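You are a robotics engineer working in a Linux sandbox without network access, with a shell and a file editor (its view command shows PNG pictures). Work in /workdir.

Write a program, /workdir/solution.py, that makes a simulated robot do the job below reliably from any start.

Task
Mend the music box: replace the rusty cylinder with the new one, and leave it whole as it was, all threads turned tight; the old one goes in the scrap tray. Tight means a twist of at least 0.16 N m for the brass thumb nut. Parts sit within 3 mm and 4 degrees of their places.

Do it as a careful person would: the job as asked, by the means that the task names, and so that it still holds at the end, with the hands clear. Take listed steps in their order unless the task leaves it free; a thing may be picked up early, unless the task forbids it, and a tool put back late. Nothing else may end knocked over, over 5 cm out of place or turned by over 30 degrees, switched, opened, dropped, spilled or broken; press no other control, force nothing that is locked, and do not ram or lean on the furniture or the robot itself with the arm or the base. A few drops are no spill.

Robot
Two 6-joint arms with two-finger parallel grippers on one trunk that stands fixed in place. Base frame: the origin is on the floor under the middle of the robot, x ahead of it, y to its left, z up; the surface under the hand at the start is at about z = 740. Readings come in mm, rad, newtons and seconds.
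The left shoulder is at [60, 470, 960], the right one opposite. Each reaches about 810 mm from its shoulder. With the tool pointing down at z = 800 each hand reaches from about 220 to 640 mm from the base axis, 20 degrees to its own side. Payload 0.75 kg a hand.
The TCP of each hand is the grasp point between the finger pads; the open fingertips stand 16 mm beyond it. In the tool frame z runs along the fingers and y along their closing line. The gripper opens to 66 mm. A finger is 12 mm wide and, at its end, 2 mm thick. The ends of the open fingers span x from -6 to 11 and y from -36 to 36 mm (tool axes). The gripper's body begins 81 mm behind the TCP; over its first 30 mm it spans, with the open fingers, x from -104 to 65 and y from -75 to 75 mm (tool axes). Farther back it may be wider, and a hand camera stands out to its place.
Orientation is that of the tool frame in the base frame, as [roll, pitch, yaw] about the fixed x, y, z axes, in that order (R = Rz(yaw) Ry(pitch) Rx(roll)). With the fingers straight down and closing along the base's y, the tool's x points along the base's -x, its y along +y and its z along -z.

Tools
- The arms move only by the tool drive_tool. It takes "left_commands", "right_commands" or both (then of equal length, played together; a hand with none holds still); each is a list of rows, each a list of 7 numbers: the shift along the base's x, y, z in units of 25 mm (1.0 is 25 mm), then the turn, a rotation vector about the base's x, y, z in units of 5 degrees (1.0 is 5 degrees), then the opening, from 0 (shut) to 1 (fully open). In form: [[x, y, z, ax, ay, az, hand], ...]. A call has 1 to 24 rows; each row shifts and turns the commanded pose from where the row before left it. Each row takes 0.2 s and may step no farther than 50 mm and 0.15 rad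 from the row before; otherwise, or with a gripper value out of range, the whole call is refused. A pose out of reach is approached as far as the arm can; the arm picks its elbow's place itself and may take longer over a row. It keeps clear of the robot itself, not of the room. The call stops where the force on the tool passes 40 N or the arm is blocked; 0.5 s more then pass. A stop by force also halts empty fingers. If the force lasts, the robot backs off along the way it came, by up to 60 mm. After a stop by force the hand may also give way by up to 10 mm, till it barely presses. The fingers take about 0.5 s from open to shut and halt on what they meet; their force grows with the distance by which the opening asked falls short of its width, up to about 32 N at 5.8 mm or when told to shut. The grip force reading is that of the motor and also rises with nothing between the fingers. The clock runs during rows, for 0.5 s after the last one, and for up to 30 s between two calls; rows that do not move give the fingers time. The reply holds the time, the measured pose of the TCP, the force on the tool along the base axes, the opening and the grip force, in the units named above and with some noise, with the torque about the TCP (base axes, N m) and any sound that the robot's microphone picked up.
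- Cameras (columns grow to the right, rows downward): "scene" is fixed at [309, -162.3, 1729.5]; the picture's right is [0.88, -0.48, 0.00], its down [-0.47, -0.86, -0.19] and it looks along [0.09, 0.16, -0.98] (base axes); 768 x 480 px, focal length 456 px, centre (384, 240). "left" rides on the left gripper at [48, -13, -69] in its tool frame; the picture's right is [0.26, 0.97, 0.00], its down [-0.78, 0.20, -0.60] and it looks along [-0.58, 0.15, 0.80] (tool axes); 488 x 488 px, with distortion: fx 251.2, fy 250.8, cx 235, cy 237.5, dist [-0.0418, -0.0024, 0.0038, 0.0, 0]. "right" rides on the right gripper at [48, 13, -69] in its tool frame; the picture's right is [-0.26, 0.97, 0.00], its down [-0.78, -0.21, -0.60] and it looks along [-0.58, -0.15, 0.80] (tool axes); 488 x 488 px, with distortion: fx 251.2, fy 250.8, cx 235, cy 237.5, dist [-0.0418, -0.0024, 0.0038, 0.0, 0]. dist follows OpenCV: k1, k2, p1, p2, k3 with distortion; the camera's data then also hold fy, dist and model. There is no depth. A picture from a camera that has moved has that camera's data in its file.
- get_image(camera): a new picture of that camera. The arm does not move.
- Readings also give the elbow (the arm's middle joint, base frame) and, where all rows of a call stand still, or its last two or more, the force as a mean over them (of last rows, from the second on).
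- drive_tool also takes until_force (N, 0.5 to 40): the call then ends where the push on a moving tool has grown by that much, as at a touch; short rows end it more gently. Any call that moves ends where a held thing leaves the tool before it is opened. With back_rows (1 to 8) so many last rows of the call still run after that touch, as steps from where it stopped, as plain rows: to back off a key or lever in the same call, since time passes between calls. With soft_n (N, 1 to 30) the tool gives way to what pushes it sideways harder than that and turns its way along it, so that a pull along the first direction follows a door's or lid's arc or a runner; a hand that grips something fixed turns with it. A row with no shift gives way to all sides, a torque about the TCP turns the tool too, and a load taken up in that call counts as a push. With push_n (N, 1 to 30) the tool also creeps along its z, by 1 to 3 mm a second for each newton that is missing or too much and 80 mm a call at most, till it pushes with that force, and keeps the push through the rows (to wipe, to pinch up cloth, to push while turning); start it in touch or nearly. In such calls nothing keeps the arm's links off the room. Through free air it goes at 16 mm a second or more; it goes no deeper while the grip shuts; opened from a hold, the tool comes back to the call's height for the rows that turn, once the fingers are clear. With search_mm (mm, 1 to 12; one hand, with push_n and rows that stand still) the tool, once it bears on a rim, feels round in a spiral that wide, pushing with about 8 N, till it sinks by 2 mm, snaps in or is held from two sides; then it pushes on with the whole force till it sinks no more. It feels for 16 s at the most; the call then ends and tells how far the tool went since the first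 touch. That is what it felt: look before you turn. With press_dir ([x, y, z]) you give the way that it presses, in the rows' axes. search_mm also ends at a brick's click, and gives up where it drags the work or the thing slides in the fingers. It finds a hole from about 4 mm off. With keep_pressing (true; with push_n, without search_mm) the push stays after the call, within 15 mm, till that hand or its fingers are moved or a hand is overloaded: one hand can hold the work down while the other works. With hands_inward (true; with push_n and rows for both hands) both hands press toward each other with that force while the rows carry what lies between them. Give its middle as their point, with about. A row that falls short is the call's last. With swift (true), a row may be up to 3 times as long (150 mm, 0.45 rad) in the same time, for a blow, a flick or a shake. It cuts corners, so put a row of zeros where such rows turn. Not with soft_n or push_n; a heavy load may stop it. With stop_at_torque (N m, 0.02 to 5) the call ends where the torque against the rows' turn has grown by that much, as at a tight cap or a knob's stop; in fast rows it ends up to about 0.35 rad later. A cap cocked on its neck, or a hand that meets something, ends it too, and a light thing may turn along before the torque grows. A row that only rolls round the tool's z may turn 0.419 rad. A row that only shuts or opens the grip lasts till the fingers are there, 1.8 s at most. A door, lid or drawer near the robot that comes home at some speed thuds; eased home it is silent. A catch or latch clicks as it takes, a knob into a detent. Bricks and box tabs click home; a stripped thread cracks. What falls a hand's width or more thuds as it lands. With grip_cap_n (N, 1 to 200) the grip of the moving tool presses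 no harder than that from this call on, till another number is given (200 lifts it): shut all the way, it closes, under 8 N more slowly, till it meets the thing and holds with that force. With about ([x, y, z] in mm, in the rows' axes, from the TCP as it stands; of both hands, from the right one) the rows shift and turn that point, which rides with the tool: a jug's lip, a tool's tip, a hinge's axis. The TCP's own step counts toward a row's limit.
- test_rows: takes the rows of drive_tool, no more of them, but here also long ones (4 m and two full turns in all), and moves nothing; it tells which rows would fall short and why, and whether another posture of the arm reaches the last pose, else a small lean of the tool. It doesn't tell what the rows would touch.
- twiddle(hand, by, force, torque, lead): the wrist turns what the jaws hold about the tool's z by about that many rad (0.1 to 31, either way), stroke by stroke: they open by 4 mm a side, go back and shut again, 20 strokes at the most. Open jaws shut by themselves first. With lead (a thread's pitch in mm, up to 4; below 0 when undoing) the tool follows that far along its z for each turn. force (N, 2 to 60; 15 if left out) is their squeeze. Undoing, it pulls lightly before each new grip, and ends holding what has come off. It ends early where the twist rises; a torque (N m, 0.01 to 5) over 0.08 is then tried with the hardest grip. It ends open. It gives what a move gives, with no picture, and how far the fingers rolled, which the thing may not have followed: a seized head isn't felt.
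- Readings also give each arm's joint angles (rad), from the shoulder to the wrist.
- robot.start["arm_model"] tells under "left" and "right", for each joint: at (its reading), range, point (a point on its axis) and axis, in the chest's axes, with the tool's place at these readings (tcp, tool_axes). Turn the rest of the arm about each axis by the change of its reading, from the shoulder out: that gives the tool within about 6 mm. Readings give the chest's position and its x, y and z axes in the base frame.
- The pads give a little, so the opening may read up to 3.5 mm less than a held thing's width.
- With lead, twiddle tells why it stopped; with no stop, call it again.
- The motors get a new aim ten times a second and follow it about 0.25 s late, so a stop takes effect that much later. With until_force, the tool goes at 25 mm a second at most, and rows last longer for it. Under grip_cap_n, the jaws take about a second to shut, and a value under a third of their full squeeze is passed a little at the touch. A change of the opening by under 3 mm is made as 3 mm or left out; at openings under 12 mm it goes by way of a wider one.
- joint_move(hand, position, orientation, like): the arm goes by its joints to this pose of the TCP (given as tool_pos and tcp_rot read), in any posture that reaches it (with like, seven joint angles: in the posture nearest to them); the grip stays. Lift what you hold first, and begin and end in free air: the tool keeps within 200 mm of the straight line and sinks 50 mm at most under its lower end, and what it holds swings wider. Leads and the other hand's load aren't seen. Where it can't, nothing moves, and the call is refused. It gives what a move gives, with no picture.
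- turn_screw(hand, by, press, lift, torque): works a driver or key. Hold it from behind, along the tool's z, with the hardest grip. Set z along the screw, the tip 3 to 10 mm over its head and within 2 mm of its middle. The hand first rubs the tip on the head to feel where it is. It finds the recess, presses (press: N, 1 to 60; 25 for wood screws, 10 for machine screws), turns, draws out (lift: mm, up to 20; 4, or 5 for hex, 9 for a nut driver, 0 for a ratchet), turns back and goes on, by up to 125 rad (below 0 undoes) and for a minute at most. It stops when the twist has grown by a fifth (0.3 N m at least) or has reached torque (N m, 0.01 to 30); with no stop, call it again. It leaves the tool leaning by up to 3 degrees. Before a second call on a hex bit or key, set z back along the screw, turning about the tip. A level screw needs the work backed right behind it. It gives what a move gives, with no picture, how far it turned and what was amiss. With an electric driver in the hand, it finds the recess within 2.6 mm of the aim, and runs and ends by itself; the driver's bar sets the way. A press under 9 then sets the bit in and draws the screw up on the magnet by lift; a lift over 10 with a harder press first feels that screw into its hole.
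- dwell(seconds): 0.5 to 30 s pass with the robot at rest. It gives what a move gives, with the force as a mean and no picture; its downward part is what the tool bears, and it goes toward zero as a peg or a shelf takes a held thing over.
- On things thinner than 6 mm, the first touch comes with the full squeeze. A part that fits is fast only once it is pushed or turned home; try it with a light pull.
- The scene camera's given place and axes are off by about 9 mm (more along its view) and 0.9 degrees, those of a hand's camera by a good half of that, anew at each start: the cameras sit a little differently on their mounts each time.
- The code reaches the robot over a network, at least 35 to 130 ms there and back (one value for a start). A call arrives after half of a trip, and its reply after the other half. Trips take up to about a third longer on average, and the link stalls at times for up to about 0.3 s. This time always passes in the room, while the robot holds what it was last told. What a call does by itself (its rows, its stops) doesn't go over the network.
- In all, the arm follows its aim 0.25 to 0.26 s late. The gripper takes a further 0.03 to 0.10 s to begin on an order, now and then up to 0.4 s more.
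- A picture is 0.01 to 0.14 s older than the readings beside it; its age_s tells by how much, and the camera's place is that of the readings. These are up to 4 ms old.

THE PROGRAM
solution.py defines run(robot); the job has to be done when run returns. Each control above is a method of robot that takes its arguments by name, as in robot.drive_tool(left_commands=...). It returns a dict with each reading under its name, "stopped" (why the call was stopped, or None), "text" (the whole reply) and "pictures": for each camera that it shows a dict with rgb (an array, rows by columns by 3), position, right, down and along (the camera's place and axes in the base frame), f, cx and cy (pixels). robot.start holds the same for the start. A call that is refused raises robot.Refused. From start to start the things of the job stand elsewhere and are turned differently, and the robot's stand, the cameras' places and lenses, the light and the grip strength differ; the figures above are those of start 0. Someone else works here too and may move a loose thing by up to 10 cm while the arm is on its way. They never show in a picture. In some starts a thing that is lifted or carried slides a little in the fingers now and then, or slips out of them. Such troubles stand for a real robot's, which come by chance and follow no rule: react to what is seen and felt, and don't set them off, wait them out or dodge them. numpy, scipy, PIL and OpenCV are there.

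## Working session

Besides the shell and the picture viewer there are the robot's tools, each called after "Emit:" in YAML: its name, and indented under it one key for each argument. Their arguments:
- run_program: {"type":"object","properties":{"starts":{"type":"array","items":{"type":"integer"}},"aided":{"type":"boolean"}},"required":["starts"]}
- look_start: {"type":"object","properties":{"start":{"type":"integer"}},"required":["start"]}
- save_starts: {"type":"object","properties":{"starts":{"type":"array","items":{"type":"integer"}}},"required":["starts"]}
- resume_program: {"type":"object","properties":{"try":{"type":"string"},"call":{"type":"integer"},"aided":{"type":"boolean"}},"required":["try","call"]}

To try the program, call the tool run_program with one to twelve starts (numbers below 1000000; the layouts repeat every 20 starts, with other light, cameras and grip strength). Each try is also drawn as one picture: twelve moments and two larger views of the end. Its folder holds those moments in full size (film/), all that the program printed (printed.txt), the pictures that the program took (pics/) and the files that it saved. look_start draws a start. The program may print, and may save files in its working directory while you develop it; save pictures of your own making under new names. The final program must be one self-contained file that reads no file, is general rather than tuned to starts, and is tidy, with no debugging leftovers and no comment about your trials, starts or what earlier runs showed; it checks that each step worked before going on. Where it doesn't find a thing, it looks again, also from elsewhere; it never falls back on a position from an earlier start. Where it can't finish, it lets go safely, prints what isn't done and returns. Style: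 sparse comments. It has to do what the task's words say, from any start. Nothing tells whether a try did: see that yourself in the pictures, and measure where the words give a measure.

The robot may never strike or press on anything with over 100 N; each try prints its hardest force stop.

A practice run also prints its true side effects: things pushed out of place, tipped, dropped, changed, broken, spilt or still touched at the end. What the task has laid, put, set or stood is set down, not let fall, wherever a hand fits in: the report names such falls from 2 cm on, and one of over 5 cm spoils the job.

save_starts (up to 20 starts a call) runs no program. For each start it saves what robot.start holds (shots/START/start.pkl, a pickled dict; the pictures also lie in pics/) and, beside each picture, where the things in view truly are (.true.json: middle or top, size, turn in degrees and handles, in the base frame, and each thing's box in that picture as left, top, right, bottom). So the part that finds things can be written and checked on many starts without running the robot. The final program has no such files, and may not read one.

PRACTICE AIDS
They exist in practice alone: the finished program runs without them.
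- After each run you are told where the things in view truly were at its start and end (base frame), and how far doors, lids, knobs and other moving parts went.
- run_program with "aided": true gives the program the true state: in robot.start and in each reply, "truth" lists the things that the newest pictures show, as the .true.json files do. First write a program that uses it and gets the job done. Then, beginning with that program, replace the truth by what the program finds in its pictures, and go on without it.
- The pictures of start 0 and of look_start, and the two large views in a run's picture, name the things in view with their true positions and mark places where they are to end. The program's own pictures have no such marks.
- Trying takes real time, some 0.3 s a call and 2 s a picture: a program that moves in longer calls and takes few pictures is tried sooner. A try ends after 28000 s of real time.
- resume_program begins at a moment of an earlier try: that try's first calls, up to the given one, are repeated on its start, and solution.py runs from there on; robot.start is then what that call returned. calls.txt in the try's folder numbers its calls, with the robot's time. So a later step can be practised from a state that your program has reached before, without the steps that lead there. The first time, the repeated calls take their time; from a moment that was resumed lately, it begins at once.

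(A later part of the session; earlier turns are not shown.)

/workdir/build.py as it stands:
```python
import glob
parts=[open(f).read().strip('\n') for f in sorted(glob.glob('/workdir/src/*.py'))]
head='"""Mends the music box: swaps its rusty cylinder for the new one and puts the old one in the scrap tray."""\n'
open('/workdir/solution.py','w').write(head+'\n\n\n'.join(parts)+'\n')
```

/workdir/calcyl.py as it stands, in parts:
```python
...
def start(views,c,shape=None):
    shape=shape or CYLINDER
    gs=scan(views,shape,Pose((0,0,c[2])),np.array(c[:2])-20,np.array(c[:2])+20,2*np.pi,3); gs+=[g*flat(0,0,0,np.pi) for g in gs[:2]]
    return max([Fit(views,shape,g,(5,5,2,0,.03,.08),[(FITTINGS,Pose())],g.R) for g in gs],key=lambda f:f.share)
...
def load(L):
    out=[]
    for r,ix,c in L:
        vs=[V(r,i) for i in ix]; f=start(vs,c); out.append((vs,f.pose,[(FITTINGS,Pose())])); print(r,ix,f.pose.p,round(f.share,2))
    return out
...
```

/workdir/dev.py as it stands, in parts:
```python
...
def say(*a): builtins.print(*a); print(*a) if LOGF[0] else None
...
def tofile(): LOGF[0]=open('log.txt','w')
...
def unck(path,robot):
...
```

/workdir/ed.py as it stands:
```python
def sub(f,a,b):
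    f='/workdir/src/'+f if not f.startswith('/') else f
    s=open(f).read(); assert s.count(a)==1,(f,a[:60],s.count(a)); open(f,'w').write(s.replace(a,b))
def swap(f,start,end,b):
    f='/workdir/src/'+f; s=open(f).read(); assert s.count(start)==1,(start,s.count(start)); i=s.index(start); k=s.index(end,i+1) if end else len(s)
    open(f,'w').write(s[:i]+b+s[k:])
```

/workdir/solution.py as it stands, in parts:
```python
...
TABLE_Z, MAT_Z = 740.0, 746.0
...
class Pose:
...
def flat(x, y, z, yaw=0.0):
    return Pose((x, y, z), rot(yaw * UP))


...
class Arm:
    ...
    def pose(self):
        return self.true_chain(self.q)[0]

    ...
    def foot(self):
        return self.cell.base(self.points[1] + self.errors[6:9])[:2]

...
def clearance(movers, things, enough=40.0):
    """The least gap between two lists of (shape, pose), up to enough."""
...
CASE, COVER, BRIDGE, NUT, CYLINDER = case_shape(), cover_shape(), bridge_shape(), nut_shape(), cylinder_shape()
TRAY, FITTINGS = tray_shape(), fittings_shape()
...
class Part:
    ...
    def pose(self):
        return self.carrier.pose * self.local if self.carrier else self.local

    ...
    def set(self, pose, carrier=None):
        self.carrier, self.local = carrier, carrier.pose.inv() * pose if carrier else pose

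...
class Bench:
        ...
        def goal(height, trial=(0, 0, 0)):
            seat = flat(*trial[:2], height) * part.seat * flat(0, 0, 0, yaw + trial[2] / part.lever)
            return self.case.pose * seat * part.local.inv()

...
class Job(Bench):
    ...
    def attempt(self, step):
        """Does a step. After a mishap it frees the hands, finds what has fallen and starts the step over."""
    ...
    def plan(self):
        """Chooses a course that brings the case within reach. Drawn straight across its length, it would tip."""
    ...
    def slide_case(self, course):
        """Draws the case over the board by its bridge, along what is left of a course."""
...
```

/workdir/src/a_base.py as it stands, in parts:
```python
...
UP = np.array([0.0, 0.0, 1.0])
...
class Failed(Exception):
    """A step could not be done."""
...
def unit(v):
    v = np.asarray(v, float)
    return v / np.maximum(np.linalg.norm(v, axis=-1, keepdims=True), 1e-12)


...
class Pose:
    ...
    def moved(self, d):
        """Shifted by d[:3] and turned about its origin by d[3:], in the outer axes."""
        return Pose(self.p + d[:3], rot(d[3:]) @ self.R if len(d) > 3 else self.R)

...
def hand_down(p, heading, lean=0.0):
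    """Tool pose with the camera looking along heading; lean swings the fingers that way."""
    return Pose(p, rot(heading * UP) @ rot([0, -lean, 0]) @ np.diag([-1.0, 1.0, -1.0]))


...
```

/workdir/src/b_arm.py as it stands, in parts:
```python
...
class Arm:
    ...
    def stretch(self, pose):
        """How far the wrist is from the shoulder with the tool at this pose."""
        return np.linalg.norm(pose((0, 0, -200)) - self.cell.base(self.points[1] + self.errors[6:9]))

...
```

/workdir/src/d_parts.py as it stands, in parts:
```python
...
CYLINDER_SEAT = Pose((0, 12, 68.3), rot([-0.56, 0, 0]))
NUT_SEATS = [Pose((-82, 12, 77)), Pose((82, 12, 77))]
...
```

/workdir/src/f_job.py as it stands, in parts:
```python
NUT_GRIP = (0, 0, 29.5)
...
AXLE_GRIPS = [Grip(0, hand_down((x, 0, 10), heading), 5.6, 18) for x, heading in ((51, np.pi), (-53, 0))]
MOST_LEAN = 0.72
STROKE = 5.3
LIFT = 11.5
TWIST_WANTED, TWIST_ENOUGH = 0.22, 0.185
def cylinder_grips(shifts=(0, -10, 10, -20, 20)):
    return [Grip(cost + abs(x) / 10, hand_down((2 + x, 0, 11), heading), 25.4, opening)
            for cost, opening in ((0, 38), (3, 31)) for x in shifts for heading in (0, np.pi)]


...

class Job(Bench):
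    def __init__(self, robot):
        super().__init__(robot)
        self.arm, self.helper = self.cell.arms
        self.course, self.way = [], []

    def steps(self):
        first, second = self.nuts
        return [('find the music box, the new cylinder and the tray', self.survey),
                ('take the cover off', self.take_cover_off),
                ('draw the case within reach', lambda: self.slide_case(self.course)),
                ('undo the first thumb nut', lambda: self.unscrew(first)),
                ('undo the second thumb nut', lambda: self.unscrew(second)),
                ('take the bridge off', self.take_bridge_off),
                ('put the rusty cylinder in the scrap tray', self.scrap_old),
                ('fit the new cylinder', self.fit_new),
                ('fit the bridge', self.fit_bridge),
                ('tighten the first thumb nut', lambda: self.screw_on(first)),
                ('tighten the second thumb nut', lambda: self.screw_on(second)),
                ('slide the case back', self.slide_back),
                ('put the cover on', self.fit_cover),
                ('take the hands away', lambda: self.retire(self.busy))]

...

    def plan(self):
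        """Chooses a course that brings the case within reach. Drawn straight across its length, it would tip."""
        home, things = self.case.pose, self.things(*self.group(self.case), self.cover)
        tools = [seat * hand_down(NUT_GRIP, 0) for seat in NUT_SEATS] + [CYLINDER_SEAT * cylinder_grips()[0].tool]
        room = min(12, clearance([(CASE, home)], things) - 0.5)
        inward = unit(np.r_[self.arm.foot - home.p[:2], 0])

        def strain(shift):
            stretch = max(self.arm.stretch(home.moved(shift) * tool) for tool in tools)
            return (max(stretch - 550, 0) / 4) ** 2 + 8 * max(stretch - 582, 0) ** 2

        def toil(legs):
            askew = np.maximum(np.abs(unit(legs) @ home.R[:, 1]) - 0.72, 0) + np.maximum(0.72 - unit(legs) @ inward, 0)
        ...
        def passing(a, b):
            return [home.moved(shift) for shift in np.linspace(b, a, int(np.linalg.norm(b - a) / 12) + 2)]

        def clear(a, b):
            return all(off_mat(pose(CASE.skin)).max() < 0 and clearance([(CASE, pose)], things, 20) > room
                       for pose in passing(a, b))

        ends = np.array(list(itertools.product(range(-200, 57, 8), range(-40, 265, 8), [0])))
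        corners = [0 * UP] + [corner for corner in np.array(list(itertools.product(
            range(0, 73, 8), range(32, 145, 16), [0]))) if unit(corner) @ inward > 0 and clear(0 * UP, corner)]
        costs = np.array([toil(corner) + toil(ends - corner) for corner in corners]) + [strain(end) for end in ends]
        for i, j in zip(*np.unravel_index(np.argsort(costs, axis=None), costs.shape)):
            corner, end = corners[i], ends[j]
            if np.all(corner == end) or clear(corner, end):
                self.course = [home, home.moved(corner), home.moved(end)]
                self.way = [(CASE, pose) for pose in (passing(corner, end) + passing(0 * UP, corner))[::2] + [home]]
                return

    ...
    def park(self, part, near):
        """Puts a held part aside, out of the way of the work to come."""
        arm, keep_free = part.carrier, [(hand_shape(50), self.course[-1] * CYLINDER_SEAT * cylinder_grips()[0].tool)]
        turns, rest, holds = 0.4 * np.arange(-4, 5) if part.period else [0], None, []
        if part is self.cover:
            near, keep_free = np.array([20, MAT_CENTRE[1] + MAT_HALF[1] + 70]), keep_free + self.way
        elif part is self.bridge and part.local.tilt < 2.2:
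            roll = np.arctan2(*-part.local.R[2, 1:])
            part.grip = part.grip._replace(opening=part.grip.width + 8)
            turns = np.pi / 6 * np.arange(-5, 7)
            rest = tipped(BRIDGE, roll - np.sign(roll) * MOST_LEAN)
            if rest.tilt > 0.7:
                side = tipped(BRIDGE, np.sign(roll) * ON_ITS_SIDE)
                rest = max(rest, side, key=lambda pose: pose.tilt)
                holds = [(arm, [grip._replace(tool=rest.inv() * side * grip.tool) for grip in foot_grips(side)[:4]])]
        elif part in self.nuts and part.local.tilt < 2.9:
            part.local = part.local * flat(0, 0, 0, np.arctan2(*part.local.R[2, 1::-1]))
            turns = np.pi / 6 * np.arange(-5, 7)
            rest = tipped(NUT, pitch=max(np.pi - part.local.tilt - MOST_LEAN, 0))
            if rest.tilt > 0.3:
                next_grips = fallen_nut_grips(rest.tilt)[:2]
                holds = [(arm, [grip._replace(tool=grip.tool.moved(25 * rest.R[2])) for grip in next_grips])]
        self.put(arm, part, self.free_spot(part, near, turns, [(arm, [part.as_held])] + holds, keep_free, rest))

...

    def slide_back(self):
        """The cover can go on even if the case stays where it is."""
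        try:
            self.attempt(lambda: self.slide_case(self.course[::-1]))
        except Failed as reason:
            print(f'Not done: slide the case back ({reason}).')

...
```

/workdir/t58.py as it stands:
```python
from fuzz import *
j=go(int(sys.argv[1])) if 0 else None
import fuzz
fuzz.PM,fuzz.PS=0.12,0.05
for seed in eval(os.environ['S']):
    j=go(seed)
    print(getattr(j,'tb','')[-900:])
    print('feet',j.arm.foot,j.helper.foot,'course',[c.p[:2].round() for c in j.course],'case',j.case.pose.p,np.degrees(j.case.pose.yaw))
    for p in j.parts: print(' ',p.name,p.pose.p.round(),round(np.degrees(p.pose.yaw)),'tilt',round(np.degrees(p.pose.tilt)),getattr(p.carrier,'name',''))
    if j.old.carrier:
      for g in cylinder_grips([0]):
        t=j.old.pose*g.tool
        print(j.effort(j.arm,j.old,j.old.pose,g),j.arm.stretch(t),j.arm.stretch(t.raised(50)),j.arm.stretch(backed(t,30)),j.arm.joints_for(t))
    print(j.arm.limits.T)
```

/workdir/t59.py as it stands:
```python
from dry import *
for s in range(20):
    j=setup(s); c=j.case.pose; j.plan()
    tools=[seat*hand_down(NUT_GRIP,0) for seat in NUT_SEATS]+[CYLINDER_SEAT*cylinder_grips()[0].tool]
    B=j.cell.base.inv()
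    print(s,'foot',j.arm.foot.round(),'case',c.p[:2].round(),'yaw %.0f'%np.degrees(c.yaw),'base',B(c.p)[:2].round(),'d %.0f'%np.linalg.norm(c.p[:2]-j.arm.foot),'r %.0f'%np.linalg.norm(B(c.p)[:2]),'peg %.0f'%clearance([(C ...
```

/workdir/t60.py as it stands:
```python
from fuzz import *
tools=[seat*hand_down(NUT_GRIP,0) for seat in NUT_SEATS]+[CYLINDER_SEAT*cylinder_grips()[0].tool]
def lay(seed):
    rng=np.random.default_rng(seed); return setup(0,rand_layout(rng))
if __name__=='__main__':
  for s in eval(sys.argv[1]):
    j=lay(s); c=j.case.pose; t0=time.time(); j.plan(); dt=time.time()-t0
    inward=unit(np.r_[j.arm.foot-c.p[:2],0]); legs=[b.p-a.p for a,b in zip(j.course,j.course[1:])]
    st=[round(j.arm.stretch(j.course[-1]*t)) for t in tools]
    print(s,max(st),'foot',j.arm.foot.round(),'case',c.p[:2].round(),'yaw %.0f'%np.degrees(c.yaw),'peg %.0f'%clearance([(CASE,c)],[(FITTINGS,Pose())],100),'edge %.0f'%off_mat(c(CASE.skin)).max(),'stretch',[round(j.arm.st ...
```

```bash
cd /workdir; export OMP_NUM_THREADS=1 OPENBLAS_NUM_THREADS=1; python3 - <<'E'
from ed import *
swap('f_job.py','''        corners = [0 * UP] + [corner''','''        costs = np.array([toil''','''        corners = [home.R @ (along, along * slant, 0)
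                   for along in range(-144, 145, 24) for slant in (0, -0.15, 0.15, -0.3, 0.3, -0.5, 0.5) if along]
        corners = [0 * UP] + [corner for corner in corners if unit(corner) @ inward > -0.1 and clear(0 * UP, corner)]
''')
E
python3 t60.py '[212,124,20,222,25,57,38,232,59,215]'; python3 t59.py | cut -d' ' -f1,13- | cut -c1-150
```

```text
212 554 foot [-350.  529.] case [15. 92.] yaw -112 peg 12 edge -64 stretch [555, 629, 683] -> [438, 484, 554] [18. 44.](in 0.46 y 0.00) [-50. 116.](in 0.96 y 0.72) 3s
124 549 foot [-378.  434.] case [20. 73.] yaw -119 peg 13 edge -50 stretch [545, 580, 660] -> [458, 449, 549] [24. 42.](in 0.22 y 0.00) [-40. 134.](in 0.85 y 0.72) 4s
20 547 foot [-365.  403.] case [40. 88.] yaw -128 peg 9 edge -20 stretch [540, 540, 638] -> [477, 433, 547] [12. 21.](in 0.15 y 0.15) [-20. 139.](in 0.72 y 0.72) 5s
222 558 foot [-331.  420.] case [35. 84.] yaw -127 peg 9 edge -27 stretch [515, 532, 621] -> [468, 457, 558] [11. 21.](in 0.25 y 0.15) [-11.  83.](in 0.77 y 0.70) 6s
25 559 foot [-380.  290.] case [22. 10.] yaw -116 peg 9 edge -52 stretch [505, 529, 614] -> [472, 454, 559] [32. 65.](in 0.15 y 0.00) [-24.  71.](in 0.80 y 0.70) 6s
57 585 foot [-315.  405.] case [19. 85.] yaw -120 peg 8 edge -50 stretch [471, 508, 585] -> [471, 508, 585] 1s
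38 550 foot [-296.  412.] case [36. 36.] yaw -128 peg 13 edge -25 stretch [513, 542, 625] -> [455, 453, 550] [18. 47.](in 0.46 y 0.29) [-10.  73.](in 0.83 y 0.71) 10s
232 570 foot [-328.  454.] case [11. 79.] yaw -108 peg 18 edge -76 stretch [489, 567, 617] -> [451, 504, 570] [16. 96.](in 0.62 y 0.15) 8s
59 560 foot [-327.  492.] case [23. 45.] yaw -119 peg 8 edge -47 stretch [561, 621, 685] -> [464, 462, 560] [ 32. 240.](in 0.70 y 0.37) 5s
215 560 foot [-343.  432.] case [18. 71.] yaw -112 peg 20 edge -61 stretch [506, 565, 629] -> [460, 467, 560] [ 32. 176.](in 0.57 y 0.21) 7s
0  88.] d 523 r 426 peg 34 edge -75 stretch [496, 593, 627] -> [423, 505, 550] [0. 0.] [-24.  96.]
1  65.] d 533 r 412 peg 12 edge -90 stretch [477, 620, 602] -> [421, 556, 548] [0. 0.] [-16.  72.]
2  45.] d 577 r 452 peg 62 edge -24 stretch [532, 656, 664] -> [426, 552, 556] [0. 0.] [-80.  72.]
3 109.] d 516 r 442 peg 12 edge -40 stretch [446, 606, 549] -> [397, 555, 501] [0. 0.] [-32.  40.]
4 247.] d 439 r 503 peg 40 edge -19 stretch [377, 529, 492] -> [377, 529, 492] [0. 0.] [0. 0.]
5 138.] d 471 r 417 peg 66 edge -72 stretch [431, 551, 561] -> [431, 551, 561] [0. 0.] [0. 0.]
6 [444. 120.] d 520 r 460 peg 81 edge -22 stretch [448, 609, 543] -> [393, 554, 489] [0. 0.] [-40.  40.]
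7 [430. 136.] d 498 r 451 peg 13 edge -55 stretch [507, 542, 621] -> [449, 468, 555] [0. 0.] [-24.  80.]
8  58.] d 559 r 442 peg 19 edge -34 stretch [487, 648, 579] -> [393, 553, 486] [0. 0.] [-64.  72.]
9  33.] d 589 r 456 peg 59 edge -27 stretch [569, 652, 699] -> [427, 490, 549] [0. 0.] [-64. 160.]
10 170.] d 452 r 433 peg 13 edge -103 stretch [422, 526, 553] -> [422, 526, 553] [0. 0.] [0. 0.]
11  87.] d 529 r 434 peg 37 edge -47 stretch [512, 592, 641] -> [433, 498, 555] [0. 0.] [-32.  96.]
12 [365. 206.] d 403 r 419 peg 36 edge -72 stretch [352, 491, 476] -> [352, 491, 476] [0. 0.] [0. 0.]
13 [488. 264.] d 475 r 555 peg 83 edge -41 stretch [430, 557, 560] -> [430, 557, 560] [0. 0.] [0. 0.]
14 107.] d 506 r 427 peg 59 edge -25 stretch [447, 594, 568] -> [409, 555, 530] [0. 0.] [-24.  32.]
15 [431. 109.] d 518 r 445 peg 41 edge -25 stretch [445, 605, 520] -> [395, 555, 470] [0. 0.] [-40.  32.]
16  49.] d 591 r 477 peg 61 edge -19 stretch [575, 650, 704] -> [435, 487, 554] [0. 0.] [-72. 160.]
17 [397.  58.] d 532 r 401 peg 19 edge -109 stretch [494, 609, 626] -> [425, 521, 555] [0. 0.] [  0. 112.]
18 [481. 121.] d 547 r 496 peg 9 edge -26 stretch [575, 569, 672] -> [497, 452, 567] [0. 0.] [-16. 160.]
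19 [488. 157.] d 531 r 513 peg 93 edge -30 stretch [511, 595, 641] -> [431, 506, 557] [0. 0.] [-56.  72.]
```

```bash
cd /workdir; grep "checkpoint open" runs/070_start460/log.txt runs/069_start451/log.txt runs/070_start458/log.txt runs/069_start447/log.txt; cat > sol_peg.py <<'E'
import sys; sys.path.insert(0,'/workdir')
from dev import *
CASES={'070_start460':(20,73,-117),'069_start451':(35,84,-125),'070_start458':(36,88,-128),'069_start447':(15,92,-112)}
def run(robot):
    tofile()
    def dt(l): return abs(pickle.load(open(f'/workdir/runs/{l}/ck_open.pkl','rb'))[2].cell.reading['t']-robot.start['t'])
    r=min(CASES,key=dt); j=unck(f'{r}/ck_open.pkl',robot); x,y,yaw=CASES[r]
    def tell(w):
        c=j.case.pose; say(w,'case',c.p[:2].round(),'yaw %.0f'%np.degrees(c.yaw),'peg %.0f'%clearance([(CASE,c)],[(FITTINGS,Pose())],100),'foot',j.arm.foot.round(),'call',j.cell.robot.n)
    _d=Job.draw
    def draw(s,goal,*a):
        path=[]; _n=s.arm.nudge
        def nud(d): path.append(tuple(int(v) for v in s.case.pose.p[:2].round())); return _n(d)
        s.arm.nudge=nud
        try: ok=_d(s,goal,*a)
        finally: del s.arm.nudge
        say('   draw to',goal.p[:2].round(),ok,len(path),' '.join('%d,%d'%p for p in dict.fromkeys(path)),'end',s.case.pose.p[:2].round()); return ok
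    Job.draw=draw
    real=j.case.pose; tell('real')
    def planned():
        c=j.case.pose; j.plan(); inward=unit(np.r_[j.arm.foot-c.p[:2],0]); legs=[b.p-a.p for a,b in zip(j.course,j.course[1:])]
        say(' plan',*['%s(in %.2f y %.2f)'%(l[:2].round(),unit(l)@inward,abs(unit(l)@c.R[:,1])) for l in legs if l.any()])
    j.case.set(flat(x,y,MAT_Z,np.radians(yaw))); planned(); j.case.set(real)
    j.attempt(lambda: j.slide_case([real,j.course[-1]])); tell('out')
    j.slide_back(); tell('back')
    for k in range(1):
        j.attempt(lambda: j.slide_case(j.course)); tell('out')
        j.slide_back(); tell('back')
E
cp sol_peg.py solution.py
```

```text
runs/070_start460/log.txt:== checkpoint open call 72 t 110.4
runs/069_start451/log.txt:== checkpoint open call 75 t 113.1
runs/070_start458/log.txt:== checkpoint open call 70 t 107.0
runs/069_start447/log.txt:== checkpoint open call 100 t 150.2
```

Emit:
resume_program:
  try: "070_start460"
  call: 72
  aided: true

```text
start 460: the program ran to its end; ended at 307 s after 249 calls; force stops 0; side effects: none; picture: runs/081_start460/film.png
truly, at the start (base frame, mm): walnut music box case middle [416.0, 78.0, 788.0], turned -99.0 degrees; new cylinder middle [311.0, -214.0, 767.0], turned -90.0 degrees; steel bridge middle [429.0, 86.0, 830.0], turned -99.0 degrees; glazed cover middle [417.0, 88.0, 832.0], turned -99.0 degrees; brass thumb nut middle [443.0, 167.0, 836.0], turned -99.0 degrees; brass thumb nut middle [416.0, 5.0, 836.0], turned -99.0 degrees; rusty cylinder middle [429.0, 86.0, 815.0], turned -99.0 degrees; scrap tray top [476.0, -235.0, 750.0], turned -90.0 degrees; blue craft board middle [389.0, 26.0, 755.0], turned -90.0 degrees; scrap tray middle [476.0, -235.0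, 759.0], turned -90.0 degrees; music box leaflet middle [746.0, 138.0, 873.0], turned -74.0 degrees
truly, at the end (base frame, mm): walnut music box case middle [403.0, 79.0, 788.0], turned -117.0 degrees; new cylinder middle [311.0, -213.0, 767.0], turned -90.0 degrees; steel bridge middle [418.0, 83.0, 830.0], turned -117.0 degrees; glazed cover middle [407.0, 563.0, 787.0], turned -168.0 degrees; brass thumb nut middle [455.0, 156.0, 836.0], turned -117.0 degrees; brass thumb nut middle [381.0, 10.0, 836.0], turned -117.0 degrees; rusty cylinder middle [418.0, 82.0, 815.0], turned -117.0 degrees; scrap tray top [476.0, -234.0, 750.0], turned -90.0 degrees; blue craft board middle [389.0, 27.0, 755.0], turned -90.0 degrees; scrap tray middle [476.0, -234.0, 759.0], turned -90.0 degrees; music box leaflet middle [746.0, 138.0, 873.0], turned -74.0 degrees; keepsake box middle [595.0, -550.0, 764.0], turned -90.0 degrees
real case [29. 72.] yaw -100 peg 33 foot [-330.  456.] call 72
 plan [23. 69.](in 0.49 y 0.15) [-23.  67.](in 0.92 y 0.72)
   draw to [ 20. 209.] True 27 29,72 25,79 22,85 19,93 19,99 17,106 17,112 17,120 18,129 17,134 17,140 18,148 18,155 17,162 18,171 17,177 18,186 18,192 17,200 end [ 18. 209.]
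out case [ 18. 209.] yaw -115 peg 34 foot [-330.  455.] call 134
   draw to [ 43. 142.] True 16 18,209 21,202 25,195 27,187 30,181 33,170 34,165 38,156 40,151 end [ 44. 144.]
   draw to [20. 73.] True 8 44,144 43,137 38,126 33,115 29,106 25,96 23,90 21,81 end [19. 73.]
back case [20. 73.] yaw -117 peg 15 foot [-330.  455.] call 192
   draw to [ 43. 142.] True 22 19,73 18,78 17,83 18,88 19,95 19,98 20,100 24,111 24,112 27,118 31,126 34,132 end [ 42. 144.]
   draw to [ 20. 209.] True 9 42,144 44,153 41,159 37,165 33,170 28,179 26,185 24,193 21,201 end [ 19. 207.]
out case [ 19. 207.] yaw -117 peg 34 foot [-330.  455.] call 259
   draw to [ 43. 142.] True 15 19,207 18,207 22,199 25,193 28,185 31,179 34,171 37,164 39,156 42,149 end [ 43. 142.]
   draw to [20. 73.] True 10 43,142 41,133 36,123 32,113 29,106 26,96 24,89 21,80 19,75 end [19. 71.]
back case [19. 71.] yaw -117 peg 16 foot [-330.  455.] call 321
```

Emit:
resume_program:
  try: "069_start451"
  call: 75
  aided: true

```text
start 451: the program ran to its end; ended at 339 s after 294 calls; force stops 0; side effects: none; picture: runs/082_start451/film.png
truly, at the start (base frame, mm): walnut music box case middle [422.0, 77.0, 788.0], turned -106.0 degrees; new cylinder middle [341.0, -237.0, 760.0], turned -83.0 degrees; steel bridge middle [436.0, 84.0, 830.0], turned -106.0 degrees; glazed cover middle [425.0, 87.0, 832.0], turned -106.0 degrees; brass thumb nut middle [458.0, 163.0, 836.0], turned -106.0 degrees; brass thumb nut middle [414.0, 5.0, 836.0], turned -106.0 degrees; rusty cylinder middle [436.0, 84.0, 815.0], turned -106.0 degrees; scrap tray top [472.0, -264.0, 750.0], turned -89.0 degrees; blue craft board middle [385.0, -2.0, 755.0], turned -89.0 degrees; scrap tray middle [472.0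, -264.0, 759.0], turned -89.0 degrees
truly, at the end (base frame, mm): walnut music box case middle [411.0, 67.0, 788.0], turned -129.0 degrees; new cylinder middle [341.0, -236.0, 761.0], turned -83.0 degrees; steel bridge middle [427.0, 68.0, 830.0], turned -129.0 degrees; glazed cover middle [401.0, 523.0, 787.0], turned -174.0 degrees; brass thumb nut middle [478.0, 131.0, 836.0], turned -129.0 degrees; brass thumb nut middle [375.0, 4.0, 836.0], turned -129.0 degrees; rusty cylinder middle [427.0, 67.0, 815.0], turned -129.0 degrees; scrap tray top [471.0, -263.0, 750.0], turned -89.0 degrees; blue craft board middle [384.0, -2.0, 755.0], turned -89.0 degrees; scrap tray middle [471.0, -263.0, 759.0], turned -89.0 degrees; music box leaflet middle [741.0, -45.0, 873.0], turned -99.0 degrees
real case [ 41. 100.] yaw -106 peg 38 foot [-326.  481.] call 75
 plan [17. 18.](in 0.07 y 0.15) [-25. 134.](in 0.85 y 0.71)
   draw to [ 27. 236.] True 27 41,99 36,108 33,114 32,121 30,128 29,134 28,141 27,148 28,155 28,162 28,171 28,178 27,185 26,192 25,200 25,207 24,214 24,220 25,227 end [ 25. 236.]
out case [ 25. 236.] yaw -120 peg 55 foot [-327.  481.] call 138
   draw to [ 52. 102.] True 25 25,236 26,226 27,225 28,224 29,211 31,203 32,195 33,190 35,179 37,170 38,162 39,153 41,148 43,139 44,129 46,123 48,115 50,109 end [ 52. 103.]
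   draw to [35. 84.] True 7 52,103 51,99 47,94 43,90 end [36. 83.]
back case [36. 83.] yaw -125 peg 13 foot [-326.  481.] call 209
   draw to [ 27. 236.] True 29 36,83 34,86 31,93 30,101 29,106 30,116 31,124 29,132 27,138 26,144 25,152 25,160 26,167 26,173 27,182 26,188 26,196 25,204 25,211 25,218 25,226 end [ 25. 234.]
out case [ 25. 234.] yaw -125 peg 57 foot [-327.  480.] call 275
   draw to [ 52. 102.] True 24 25,234 27,224 28,216 30,207 32,199 33,193 33,181 34,175 37,167 39,159 41,152 43,145 46,138 47,130 49,123 50,112 51,106 51,105 end [ 52. 100.]
   draw to [35. 84.] True 26 52,100 50,96 47,95 45,95 44,95 43,94 10,68 12,72 end [34. 87.]
back case [34. 87.] yaw -130 peg 4 foot [-327.  481.] call 369
```

Emit:
resume_program:
  try: "070_start458"
  call: 70
  aided: true

```text
start 458: the program ran to its end; ended at 663 s after 645 calls; force stops 0; side effects: none; picture: runs/083_start458/film.png
truly, at the start (base frame, mm): walnut music box case middle [474.0, 114.0, 788.0], turned -132.0 degrees; new cylinder middle [372.0, -260.0, 767.0], turned -90.0 degrees; steel bridge middle [489.0, 113.0, 830.0], turned -132.0 degrees; glazed cover middle [481.0, 121.0, 832.0], turned -132.0 degrees; brass thumb nut middle [544.0, 175.0, 836.0], turned -132.0 degrees; brass thumb nut middle [435.0, 52.0, 836.0], turned -132.0 degrees; rusty cylinder middle [489.0, 114.0, 815.0], turned -132.0 degrees; scrap tray top [531.0, -241.0, 750.0], turned -118.0 degrees; blue craft board middle [451.0, -20.0, 755.0], turned -90.0 degrees; scrap tray middle [531.0, -241.0, 759.0], turned -118.0 degrees
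truly, at the end (base frame, mm): walnut music box case middle [483.0, 55.0, 788.0], turned -127.0 degrees; new cylinder middle [369.0, -258.0, 767.0], turned -90.0 degrees; steel bridge middle [498.0, 56.0, 830.0], turned -127.0 degrees; glazed cover middle [472.0, 506.0, 787.0], turned -178.0 degrees; brass thumb nut middle [548.0, 121.0, 836.0], turned -127.0 degrees; brass thumb nut middle [449.0, -9.0, 836.0], turned -127.0 degrees; rusty cylinder middle [499.0, 56.0, 815.0], turned -127.0 degrees; scrap tray top [528.0, -239.0, 750.0], turned -118.0 degrees; blue craft board middle [448.0, -18.0, 755.0], turned -90.0 degrees; music box leaflet middle [769.0, 45.0, 873.0], turned -95.0 degrees; scrap tray middle [528.0, -239.0, 759.0], turned -118.0 degrees
real case [ 31. 152.] yaw -132 peg 10 foot [-391.  499.] call 70
 plan [12. 21.](in 0.25 y 0.15) [-28. 195.](in 0.79 y 0.72)
   draw to [ 20. 304.] True 32 31,151 29,152 26,160 24,169 23,177 22,181 21,187 21,194 21,198 21,210 21,216 21,225 21,232 20,239 20,246 19,252 19,259 19,264 20,275 20,282 19,294 19,296 end [ 18. 302.]
out case [ 18. 302.] yaw -127 peg 100 foot [-391.  499.] call 140
   draw to [ 48. 109.] True 34 18,302 19,301 21,296 20,284 22,279 24,272 25,261 26,256 26,247 28,241 29,234 32,228 31,216 32,208 33,202 35,195 37,188 39,180 40,173 41,164 42,159 43,151 45,145 47,136 49,133 51,126 52,118 end [ 54. 111.]
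   draw to [36. 88.] False 90 54,111 54,105 end [ 54. 105.]
   draw to [36. 88.] False 17 54,104 end [ 52. 106.]
   draw to [36. 88.] True 12 52,104 51,106 end [30. 90.]
back case [27. 85.] yaw -129 peg -1 foot [-390.  499.] call 378
   draw to [ 48. 109.] False 14 27,85 end [26. 87.]
   draw to [ 20. 304.] False 11 34,101 33,102 30,106 29,108 end [ 27. 109.]
   draw to [ 20. 304.] False 9 34,102 31,103 end [ 29. 106.]
   draw to [ 20. 304.] False 11 34,103 33,103 32,104 end [ 30. 106.]
   draw to [ 20. 304.] False 8 34,104 32,105 30,105 end [ 28. 108.]
   draw to [ 20. 304.] False 7 33,105 33,106 end [ 31. 108.]
   draw to [ 20. 304.] True 37 33,107 32,107 30,110 28,119 27,121 26,136 24,140 23,150 23,156 22,163 22,170 22,179 22,186 23,191 23,199 22,206 22,213 22,224 23,234 23,242 23,250 22,259 22,264 22,273 21,279 21,289 21,299 20,300 end [ 20. 307.]
out case [ 20. 308.] yaw -128 peg 100 foot [-389.  496.] call 631
   draw to [ 48. 109.] True 31 20,308 18,306 19,300 22,292 24,285 25,278 25,268 26,259 27,253 28,244 29,240 31,232 32,224 34,219 35,209 37,202 38,196 39,187 40,180 42,173 43,163 44,156 45,150 45,141 46,134 47,127 48,119 end [ 50. 112.]
   draw to [36. 88.] True 4 50,112 45,104 45,100 44,97 end [41. 91.]
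back case [42. 91.] yaw -128 peg 8 foot [-389.  496.] call 715
```

```bash
cd /workdir; python3 build.py; export OMP_NUM_THREADS=1 OPENBLAS_NUM_THREADS=1; rm -rf src_fz; cp -r src src_fz
(timeout 3400 python3 fuzz.py 'range(20,2000,2)' > v/fz0.txt 2>&1 &) ; timeout 3400 python3 fuzz.py 'range(21,2000,2)' > v/fz1.txt 2>&1; cat v/fz0.txt v/fz1.txt | grep -v "> travel" | wc -l;  cat v/fz0.txt v/fz1.txt | grep -v "> travel" | sort -n | grep -v "|  [0-9]*s$"
```

```text
Still running in the background as job /tmp/bash_jobs.1000/09cb0e3dbd12 (pid 17075).
```

```bash
cd /workdir; cat v/fz0.txt v/fz1.txt | grep -v "> travel" | wc -l;  cat v/fz0.txt v/fz1.txt | grep -v "> travel" | sort -n | grep -v "|  [0-9]*s$" | cut -c1-260
```

```text
98
33 FAIL put the rusty cylinder in the scrap tray: the left hand does not get round the rusty cylinder |  | the left hand does not get round the rusty cylinder 15s
46 ok | moved rusty cylinder [-52. 110.] t1 | the right hand does not get round the rusty cylinder 23s
53 ok | slip new cylinder [-130.  -59.] t1; moved thumb nut [ 69. 320.] t71 | the left hand does not get round the thumb nut 36s
54 ok | slip thumb nut [ 61. 223.] t180; moved thumb nut [123. 263.] t0 | the left hand does not get round the thumb nut 24s
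60 ok | moved thumb nut [ 67. 396.] t71 | the left hand does not get round the thumb nut 53s
63 ok | moved rusty cylinder [-29. -66.] t1; slip bridge [-52. 225.] t180 | the right hand does not get round the rusty cylinder 59s
65 ok | slip bridge [-77. 199.] t108; moved bridge [-142.  183.] t0 | the left hand does not get round the bridge 23s
70 ok | moved thumb nut [-78. 360.] t71 | the left hand does not get round the thumb nut 28s
72 ok | moved bridge [ 74. 328.] t0 | the left hand does not get round the bridge 34s
76 ok | slip bridge [-83. 331.] t180; moved bridge [-71. 172.] t0 | the left hand does not get round the bridge 80s
85 ok | slip new cylinder [136.  38.] t1; moved new cylinder [154.   1.] t1 | the left hand does not get round the new cylinder 26s
97 ok | moved thumb nut [-46. 290.] t71 | the left hand does not get round the thumb nut 31s
106 ok | moved new cylinder [-208. -221.] t1 | the left hand does not get round the new cylinder 22s
107 ok | moved thumb nut [-128.  339.] t71 | the left hand does not get round the thumb nut 48s
111 ok | moved thumb nut [-38. 311.] t71 | the left hand does not get round the thumb nut 33s
114 ok | slip thumb nut [110. 285.] t0; moved thumb nut [ 49. 269.] t71 | the left hand does not get round the thumb nut 34s
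116 ok | slip bridge [ -5. 334.] t108; moved bridge [-76. 307.] t0 | the left hand does not get round the bridge 32s
```

```bash
cd /workdir; export OMP_NUM_THREADS=1 OPENBLAS_NUM_THREADS=1; S='[33]' python3 t58.py 2>&1 | grep -v "> travel" | tail -22; python3 t60.py '[33]'
```

```text
    return _rf(s,arm,part,grips,then)
  File "/workdir/dev.py", line 72, in g
    r=f(self,*a,**k)
  File "/workdir/src/e_bench.py", line 356, in reach_for
    raise Failed(f'the {arm.name} hand does not get round the {part.name}')
dev.Failed: the left hand does not get round the rusty cylinder

feet [-348.83  426.23] [-299.8  -510.83] course [array([  9., 122.]), array([  9., 122.]), array([  9., 122.])] case [  9.24 121.87 746.  ] -99.8059145801893
  case [  9. 122. 746.] -100 tilt 0 
  cover [ 22. 548. 740.] -169 tilt 0 
  bridge [ -2. 296. 746.] -8 tilt 0 
  thumb nut [ 34. 344. 746.] 122 tilt 0 
  thumb nut [-86. 224. 746.] 105 tilt 0 
  rusty cylinder [ 21. 120. 814.] -100 tilt 32 case
  new cylinder [ -80. -230.  767.] -90 tilt 0 
  scrap tray [  84. -252.  746.] -90 tilt 0 
inf 581.9214016665096 586.7685605859614 598.3255640338248 [ 0.67  1.04  0.76  0.28  1.85 -1.15]
inf 581.9214016665096 586.7685605859614 598.3255640338248 [0.67 1.04 0.76 0.28 1.85 1.99]
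inf 581.9214016665096 586.7685605859614 598.3255640338248 [ 0.67  1.04  0.76  0.28  1.85 -1.15]
inf 581.9214016665096 586.7685605859614 598.3255640338248 [0.67 1.04 0.76 0.28 1.85 1.99]
[[-3.05 -1.82  0.03 -3.05 -1.83 -3.05]
 [ 3.05  1.22  3.11  3.05  2.2   3.05]]
33 580 foot [-345.  429.] case [  9. 122.] yaw -100 peg 18 edge -92 stretch [453, 533, 580] -> [453, 533, 580] 1s
```

```bash
cd /workdir; export OMP_NUM_THREADS=1 OPENBLAS_NUM_THREADS=1; python3 - <<'E'
from ed import *
sub('f_job.py','''MOST_LEAN = 0.72
''','''MOST_LEAN = 0.72
MOST_STRETCH = 577.0
''')
sub('f_job.py','''    def plan(self):
''','''    def stretch_at(self, pose):
        """How far the arm has to stretch for the work on a case that stands at this pose."""
        return max(self.arm.stretch(pose * tool) for tool in CASE_TOOLS)

    def plan(self):
''')
sub('f_job.py','''        tools = [seat * hand_down(NUT_GRIP, 0) for seat in NUT_SEATS] + [CYLINDER_SEAT * cylinder_grips()[0].tool]
''','')
sub('f_job.py','''            stretch = max(self.arm.stretch(home.moved(shift) * tool) for tool in tools)
            return (max(stretch - 550, 0) / 4) ** 2 + 8 * max(stretch - 582, 0) ** 2
''','''            stretch = self.stretch_at(home.moved(shift))
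            return (max(stretch - 550, 0) / 4) ** 2 + 30 * max(stretch + 9 - MOST_STRETCH, 0) ** 2
''')
sub('f_job.py','''class Job(Bench):''','''CASE_TOOLS = [CYLINDER_SEAT * cylinder_grips()[0].tool] + [seat * hand_down(NUT_GRIP, 0) for seat in NUT_SEATS]


class Job(Bench):''')
sub('f_job.py',"self.course[-1] * CYLINDER_SEAT * cylinder_grips()[0].tool)]","self.course[-1] * CASE_TOOLS[0])]")
sub('f_job.py',"('draw the case within reach', lambda: self.slide_case(self.course)),","('draw the case within reach', self.draw_near),")
sub('f_job.py','''    def slide_back(self):''','''    def draw_near(self):
        self.slide_case(self.course)
        if self.stretch_at(self.case.pose) > MOST_STRETCH:
            passed = self.course[:-1]
            self.plan()
            self.course = passed + self.course[1:]
            raise Failed('the case is still out of reach')

    def slide_back(self):''')
E
python3 t60.py '[212,124,20,222,25,57,38,232,59,215,33,78,276,237,263,111]'; python3 t59.py | sed 's/ foot.*stretch//' | cut -c1-150
```

```text
212 554 foot [-350.  529.] case [15. 92.] yaw -112 peg 12 edge -64 stretch [555, 629, 683] -> [438, 484, 554] [18. 44.](in 0.46 y 0.00) [-50. 116.](in 0.96 y 0.72) 4s
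124 549 foot [-378.  434.] case [20. 73.] yaw -119 peg 13 edge -50 stretch [545, 580, 660] -> [458, 449, 549] [24. 42.](in 0.22 y 0.00) [-40. 134.](in 0.85 y 0.72) 5s
20 547 foot [-365.  403.] case [40. 88.] yaw -128 peg 9 edge -20 stretch [540, 540, 638] -> [477, 433, 547] [12. 21.](in 0.15 y 0.15) [-20. 139.](in 0.72 y 0.72) 6s
222 558 foot [-331.  420.] case [35. 84.] yaw -127 peg 9 edge -27 stretch [515, 532, 621] -> [468, 457, 558] [11. 21.](in 0.25 y 0.15) [-11.  83.](in 0.77 y 0.70) 8s
25 559 foot [-380.  290.] case [22. 10.] yaw -116 peg 9 edge -52 stretch [505, 529, 614] -> [472, 454, 559] [32. 65.](in 0.15 y 0.00) [-24.  71.](in 0.80 y 0.70) 7s
57 553 foot [-315.  405.] case [19. 85.] yaw -120 peg 8 edge -50 stretch [471, 508, 585] -> [450, 465, 553] [24. 42.](in 0.24 y 0.00) [-8. 30.](in 0.85 y 0.70) 8s
38 550 foot [-296.  412.] case [36. 36.] yaw -128 peg 13 edge -25 stretch [513, 542, 625] -> [455, 453, 550] [18. 47.](in 0.46 y 0.29) [-10.  73.](in 0.83 y 0.71) 14s
232 560 foot [-328.  454.] case [11. 79.] yaw -108 peg 18 edge -76 stretch [489, 567, 617] -> [444, 488, 560] [ 24. 128.](in 0.61 y 0.13) 10s
59 560 foot [-327.  492.] case [23. 45.] yaw -119 peg 8 edge -47 stretch [561, 621, 685] -> [464, 462, 560] [ 32. 240.](in 0.70 y 0.37) 6s
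215 560 foot [-343.  432.] case [18. 71.] yaw -112 peg 20 edge -61 stretch [506, 565, 629] -> [460, 467, 560] [ 32. 176.](in 0.57 y 0.21) 8s
33 517 foot [-345.  429.] case [  9. 122.] yaw -100 peg 18 edge -92 stretch [453, 533, 580] -> [400, 452, 517] [ -8. 112.](in 0.71 y 0.24) 2s
78 550 foot [-353.  369.] case [ 57. 172.] yaw -111 peg 46 edge -25 stretch [476, 490, 580] -> [452, 455, 550] [-16.  40.](in 0.74 y 0.68) 1s
276 550 foot [-297.  305.] case [78. 37.] yaw -104 peg 67 edge -16 stretch [459, 516, 580] -> [432, 483, 550] [-16.  32.](in 0.88 y 0.65) 1s
237 555 foot [-394.  348.] case [ 45. 197.] yaw -133 peg 39 edge -10 stretch [522, 458, 580] -> [493, 435, 555] [-32.  -8.](in 0.84 y 0.54) 0s
263 539 foot [-358.  319.] case [48. 71.] yaw -120 peg 31 edge -22 stretch [500, 505, 600] -> [457, 432, 539] [-16. 104.](in 0.64 y 0.62) 2s
111 549 foot [-381.  332.] case [ 56. 156.] yaw -124 peg 32 edge -8 stretch [514, 481, 593] -> [481, 433, 549] [-24.  56.](in 0.71 y 0.84) 0s
0 [496, 593, 627] -> [423, 505, 550] [0. 0.] [-24.  96.]
1 [477, 620, 602] -> [421, 556, 548] [0. 0.] [-16.  72.]
2 [532, 656, 664] -> [426, 552, 556] [0. 0.] [-80.  72.]
3 [446, 606, 549] -> [397, 555, 501] [0. 0.] [-32.  40.]
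4 [377, 529, 492] -> [377, 529, 492] [0. 0.] [0. 0.]
5 [431, 551, 561] -> [431, 551, 561] [0. 0.] [0. 0.]
6 [448, 609, 543] -> [393, 554, 489] [0. 0.] [-40.  40.]
7 [507, 542, 621] -> [449, 468, 555] [0. 0.] [-24.  80.]
8 [487, 648, 579] -> [393, 553, 486] [0. 0.] [-64.  72.]
9 [569, 652, 699] -> [427, 490, 549] [0. 0.] [-64. 160.]
10 [422, 526, 553] -> [422, 526, 553] [0. 0.] [0. 0.]
11 [512, 592, 641] -> [433, 498, 555] [0. 0.] [-32.  96.]
12 [352, 491, 476] -> [352, 491, 476] [0. 0.] [0. 0.]
13 [430, 557, 560] -> [430, 557, 560] [0. 0.] [0. 0.]
14 [447, 594, 568] -> [409, 555, 530] [0. 0.] [-24.  32.]
15 [445, 605, 520] -> [395, 555, 470] [0. 0.] [-40.  32.]
16 [575, 650, 704] -> [435, 487, 554] [0. 0.] [-72. 160.]
17 [494, 609, 626] -> [425, 521, 555] [0. 0.] [  0. 112.]
18 [575, 569, 672] -> [497, 452, 567] [0. 0.] [-16. 160.]
19 [511, 595, 641] -> [431, 506, 557] [0. 0.] [-56.  72.]
```

```bash
cd /workdir && grep -h -E "FAIL|Not done" v/fz0.txt v/fz1.txt | head; tail -n 3 v/fz0.txt v/fz1.txt; ps aux | grep fuzz | head -3; wc -l src/*.py
```

```text
144 FAIL put the rusty cylinder in the scrap tray: there is no room to put the rusty cylinder down |  | there is no room to put the rusty cylinder down 42s
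33 FAIL put the rusty cylinder in the scrap tray: the left hand does not get round the rusty cylinder |  | the left hand does not get round the rusty cylinder 15s
229 FAIL fit the bridge: there is no room to put the bridge down | moved rusty cylinder [-93. -92.] t1; slip bridge [103. 207.] t108 | there is no room to put the bridge down 79s
263 FAIL put the rusty cylinder in the scrap tray: the left hand does not get round the rusty cylinder |  | the left hand does not get round the rusty cylinder 15s
==> v/fz0.txt <==
274 ok |  |  20s
 > travel r [ -73.7 -500.  1000. ]
276 ok | slip rusty cylinder [ -52. -103.] t1 |  20s

==> v/fz1.txt <==
275 ok |  |  16s
 > travel r [-101.  -452.2 1000. ]
277 ok | slip thumb nut [111. 173.] t0; moved new cylinder [-144. -275.] t1 |  19s
agent    17529  0.0  0.0   4320  2688 ?        S    01:13   0:00 grep fuzz
   269 src/a_base.py
   401 src/b_arm.py
   269 src/c_sight.py
    93 src/d_parts.py
   523 src/e_bench.py
   514 src/f_job.py
  2069 total
```

```bash
cd /workdir && python3 build.py && wc solution.py && awk 'length>120' solution.py | wc -l && python3 -m py_compile solution.py && (python3 -m pyflakes solution.py 2>/dev/null | head); grep -n "open(" solution.py | head
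```

```text
  2080  12827 104247 solution.py
0
```

```bash
cd /workdir && export OMP_NUM_THREADS=1 && nproc && (timeout 500 python3 fuzz.py '[144,33]' 2>&1 | grep -v "> travel" > v/fa.txt & timeout 500 python3 fuzz.py '[229,263]' 2>&1 | grep -v "> travel" > v/fb.txt; wait); cat v/fa.txt v/fb.txt; grep -c " ok " v/fz0.txt v/fz1.txt
```

```text
1
144 FAIL put the rusty cylinder in the scrap tray: there is no room to put the rusty cylinder down |  | there is no room to put the rusty cylinder down 35s
33 ok | moved new cylinder [-117. -205.] t1 |  17s
229 FAIL fit the bridge: there is no room to put the bridge down | moved rusty cylinder [-93. -92.] t1; slip bridge [103. 207.] t108 | there is no room to put the bridge down 66s
263 ok | slip rusty cylinder [   8. -237.] t1; moved rusty cylinder [ -24. -329.] t1 |  18s
v/fz0.txt:128
v/fz1.txt:126
```

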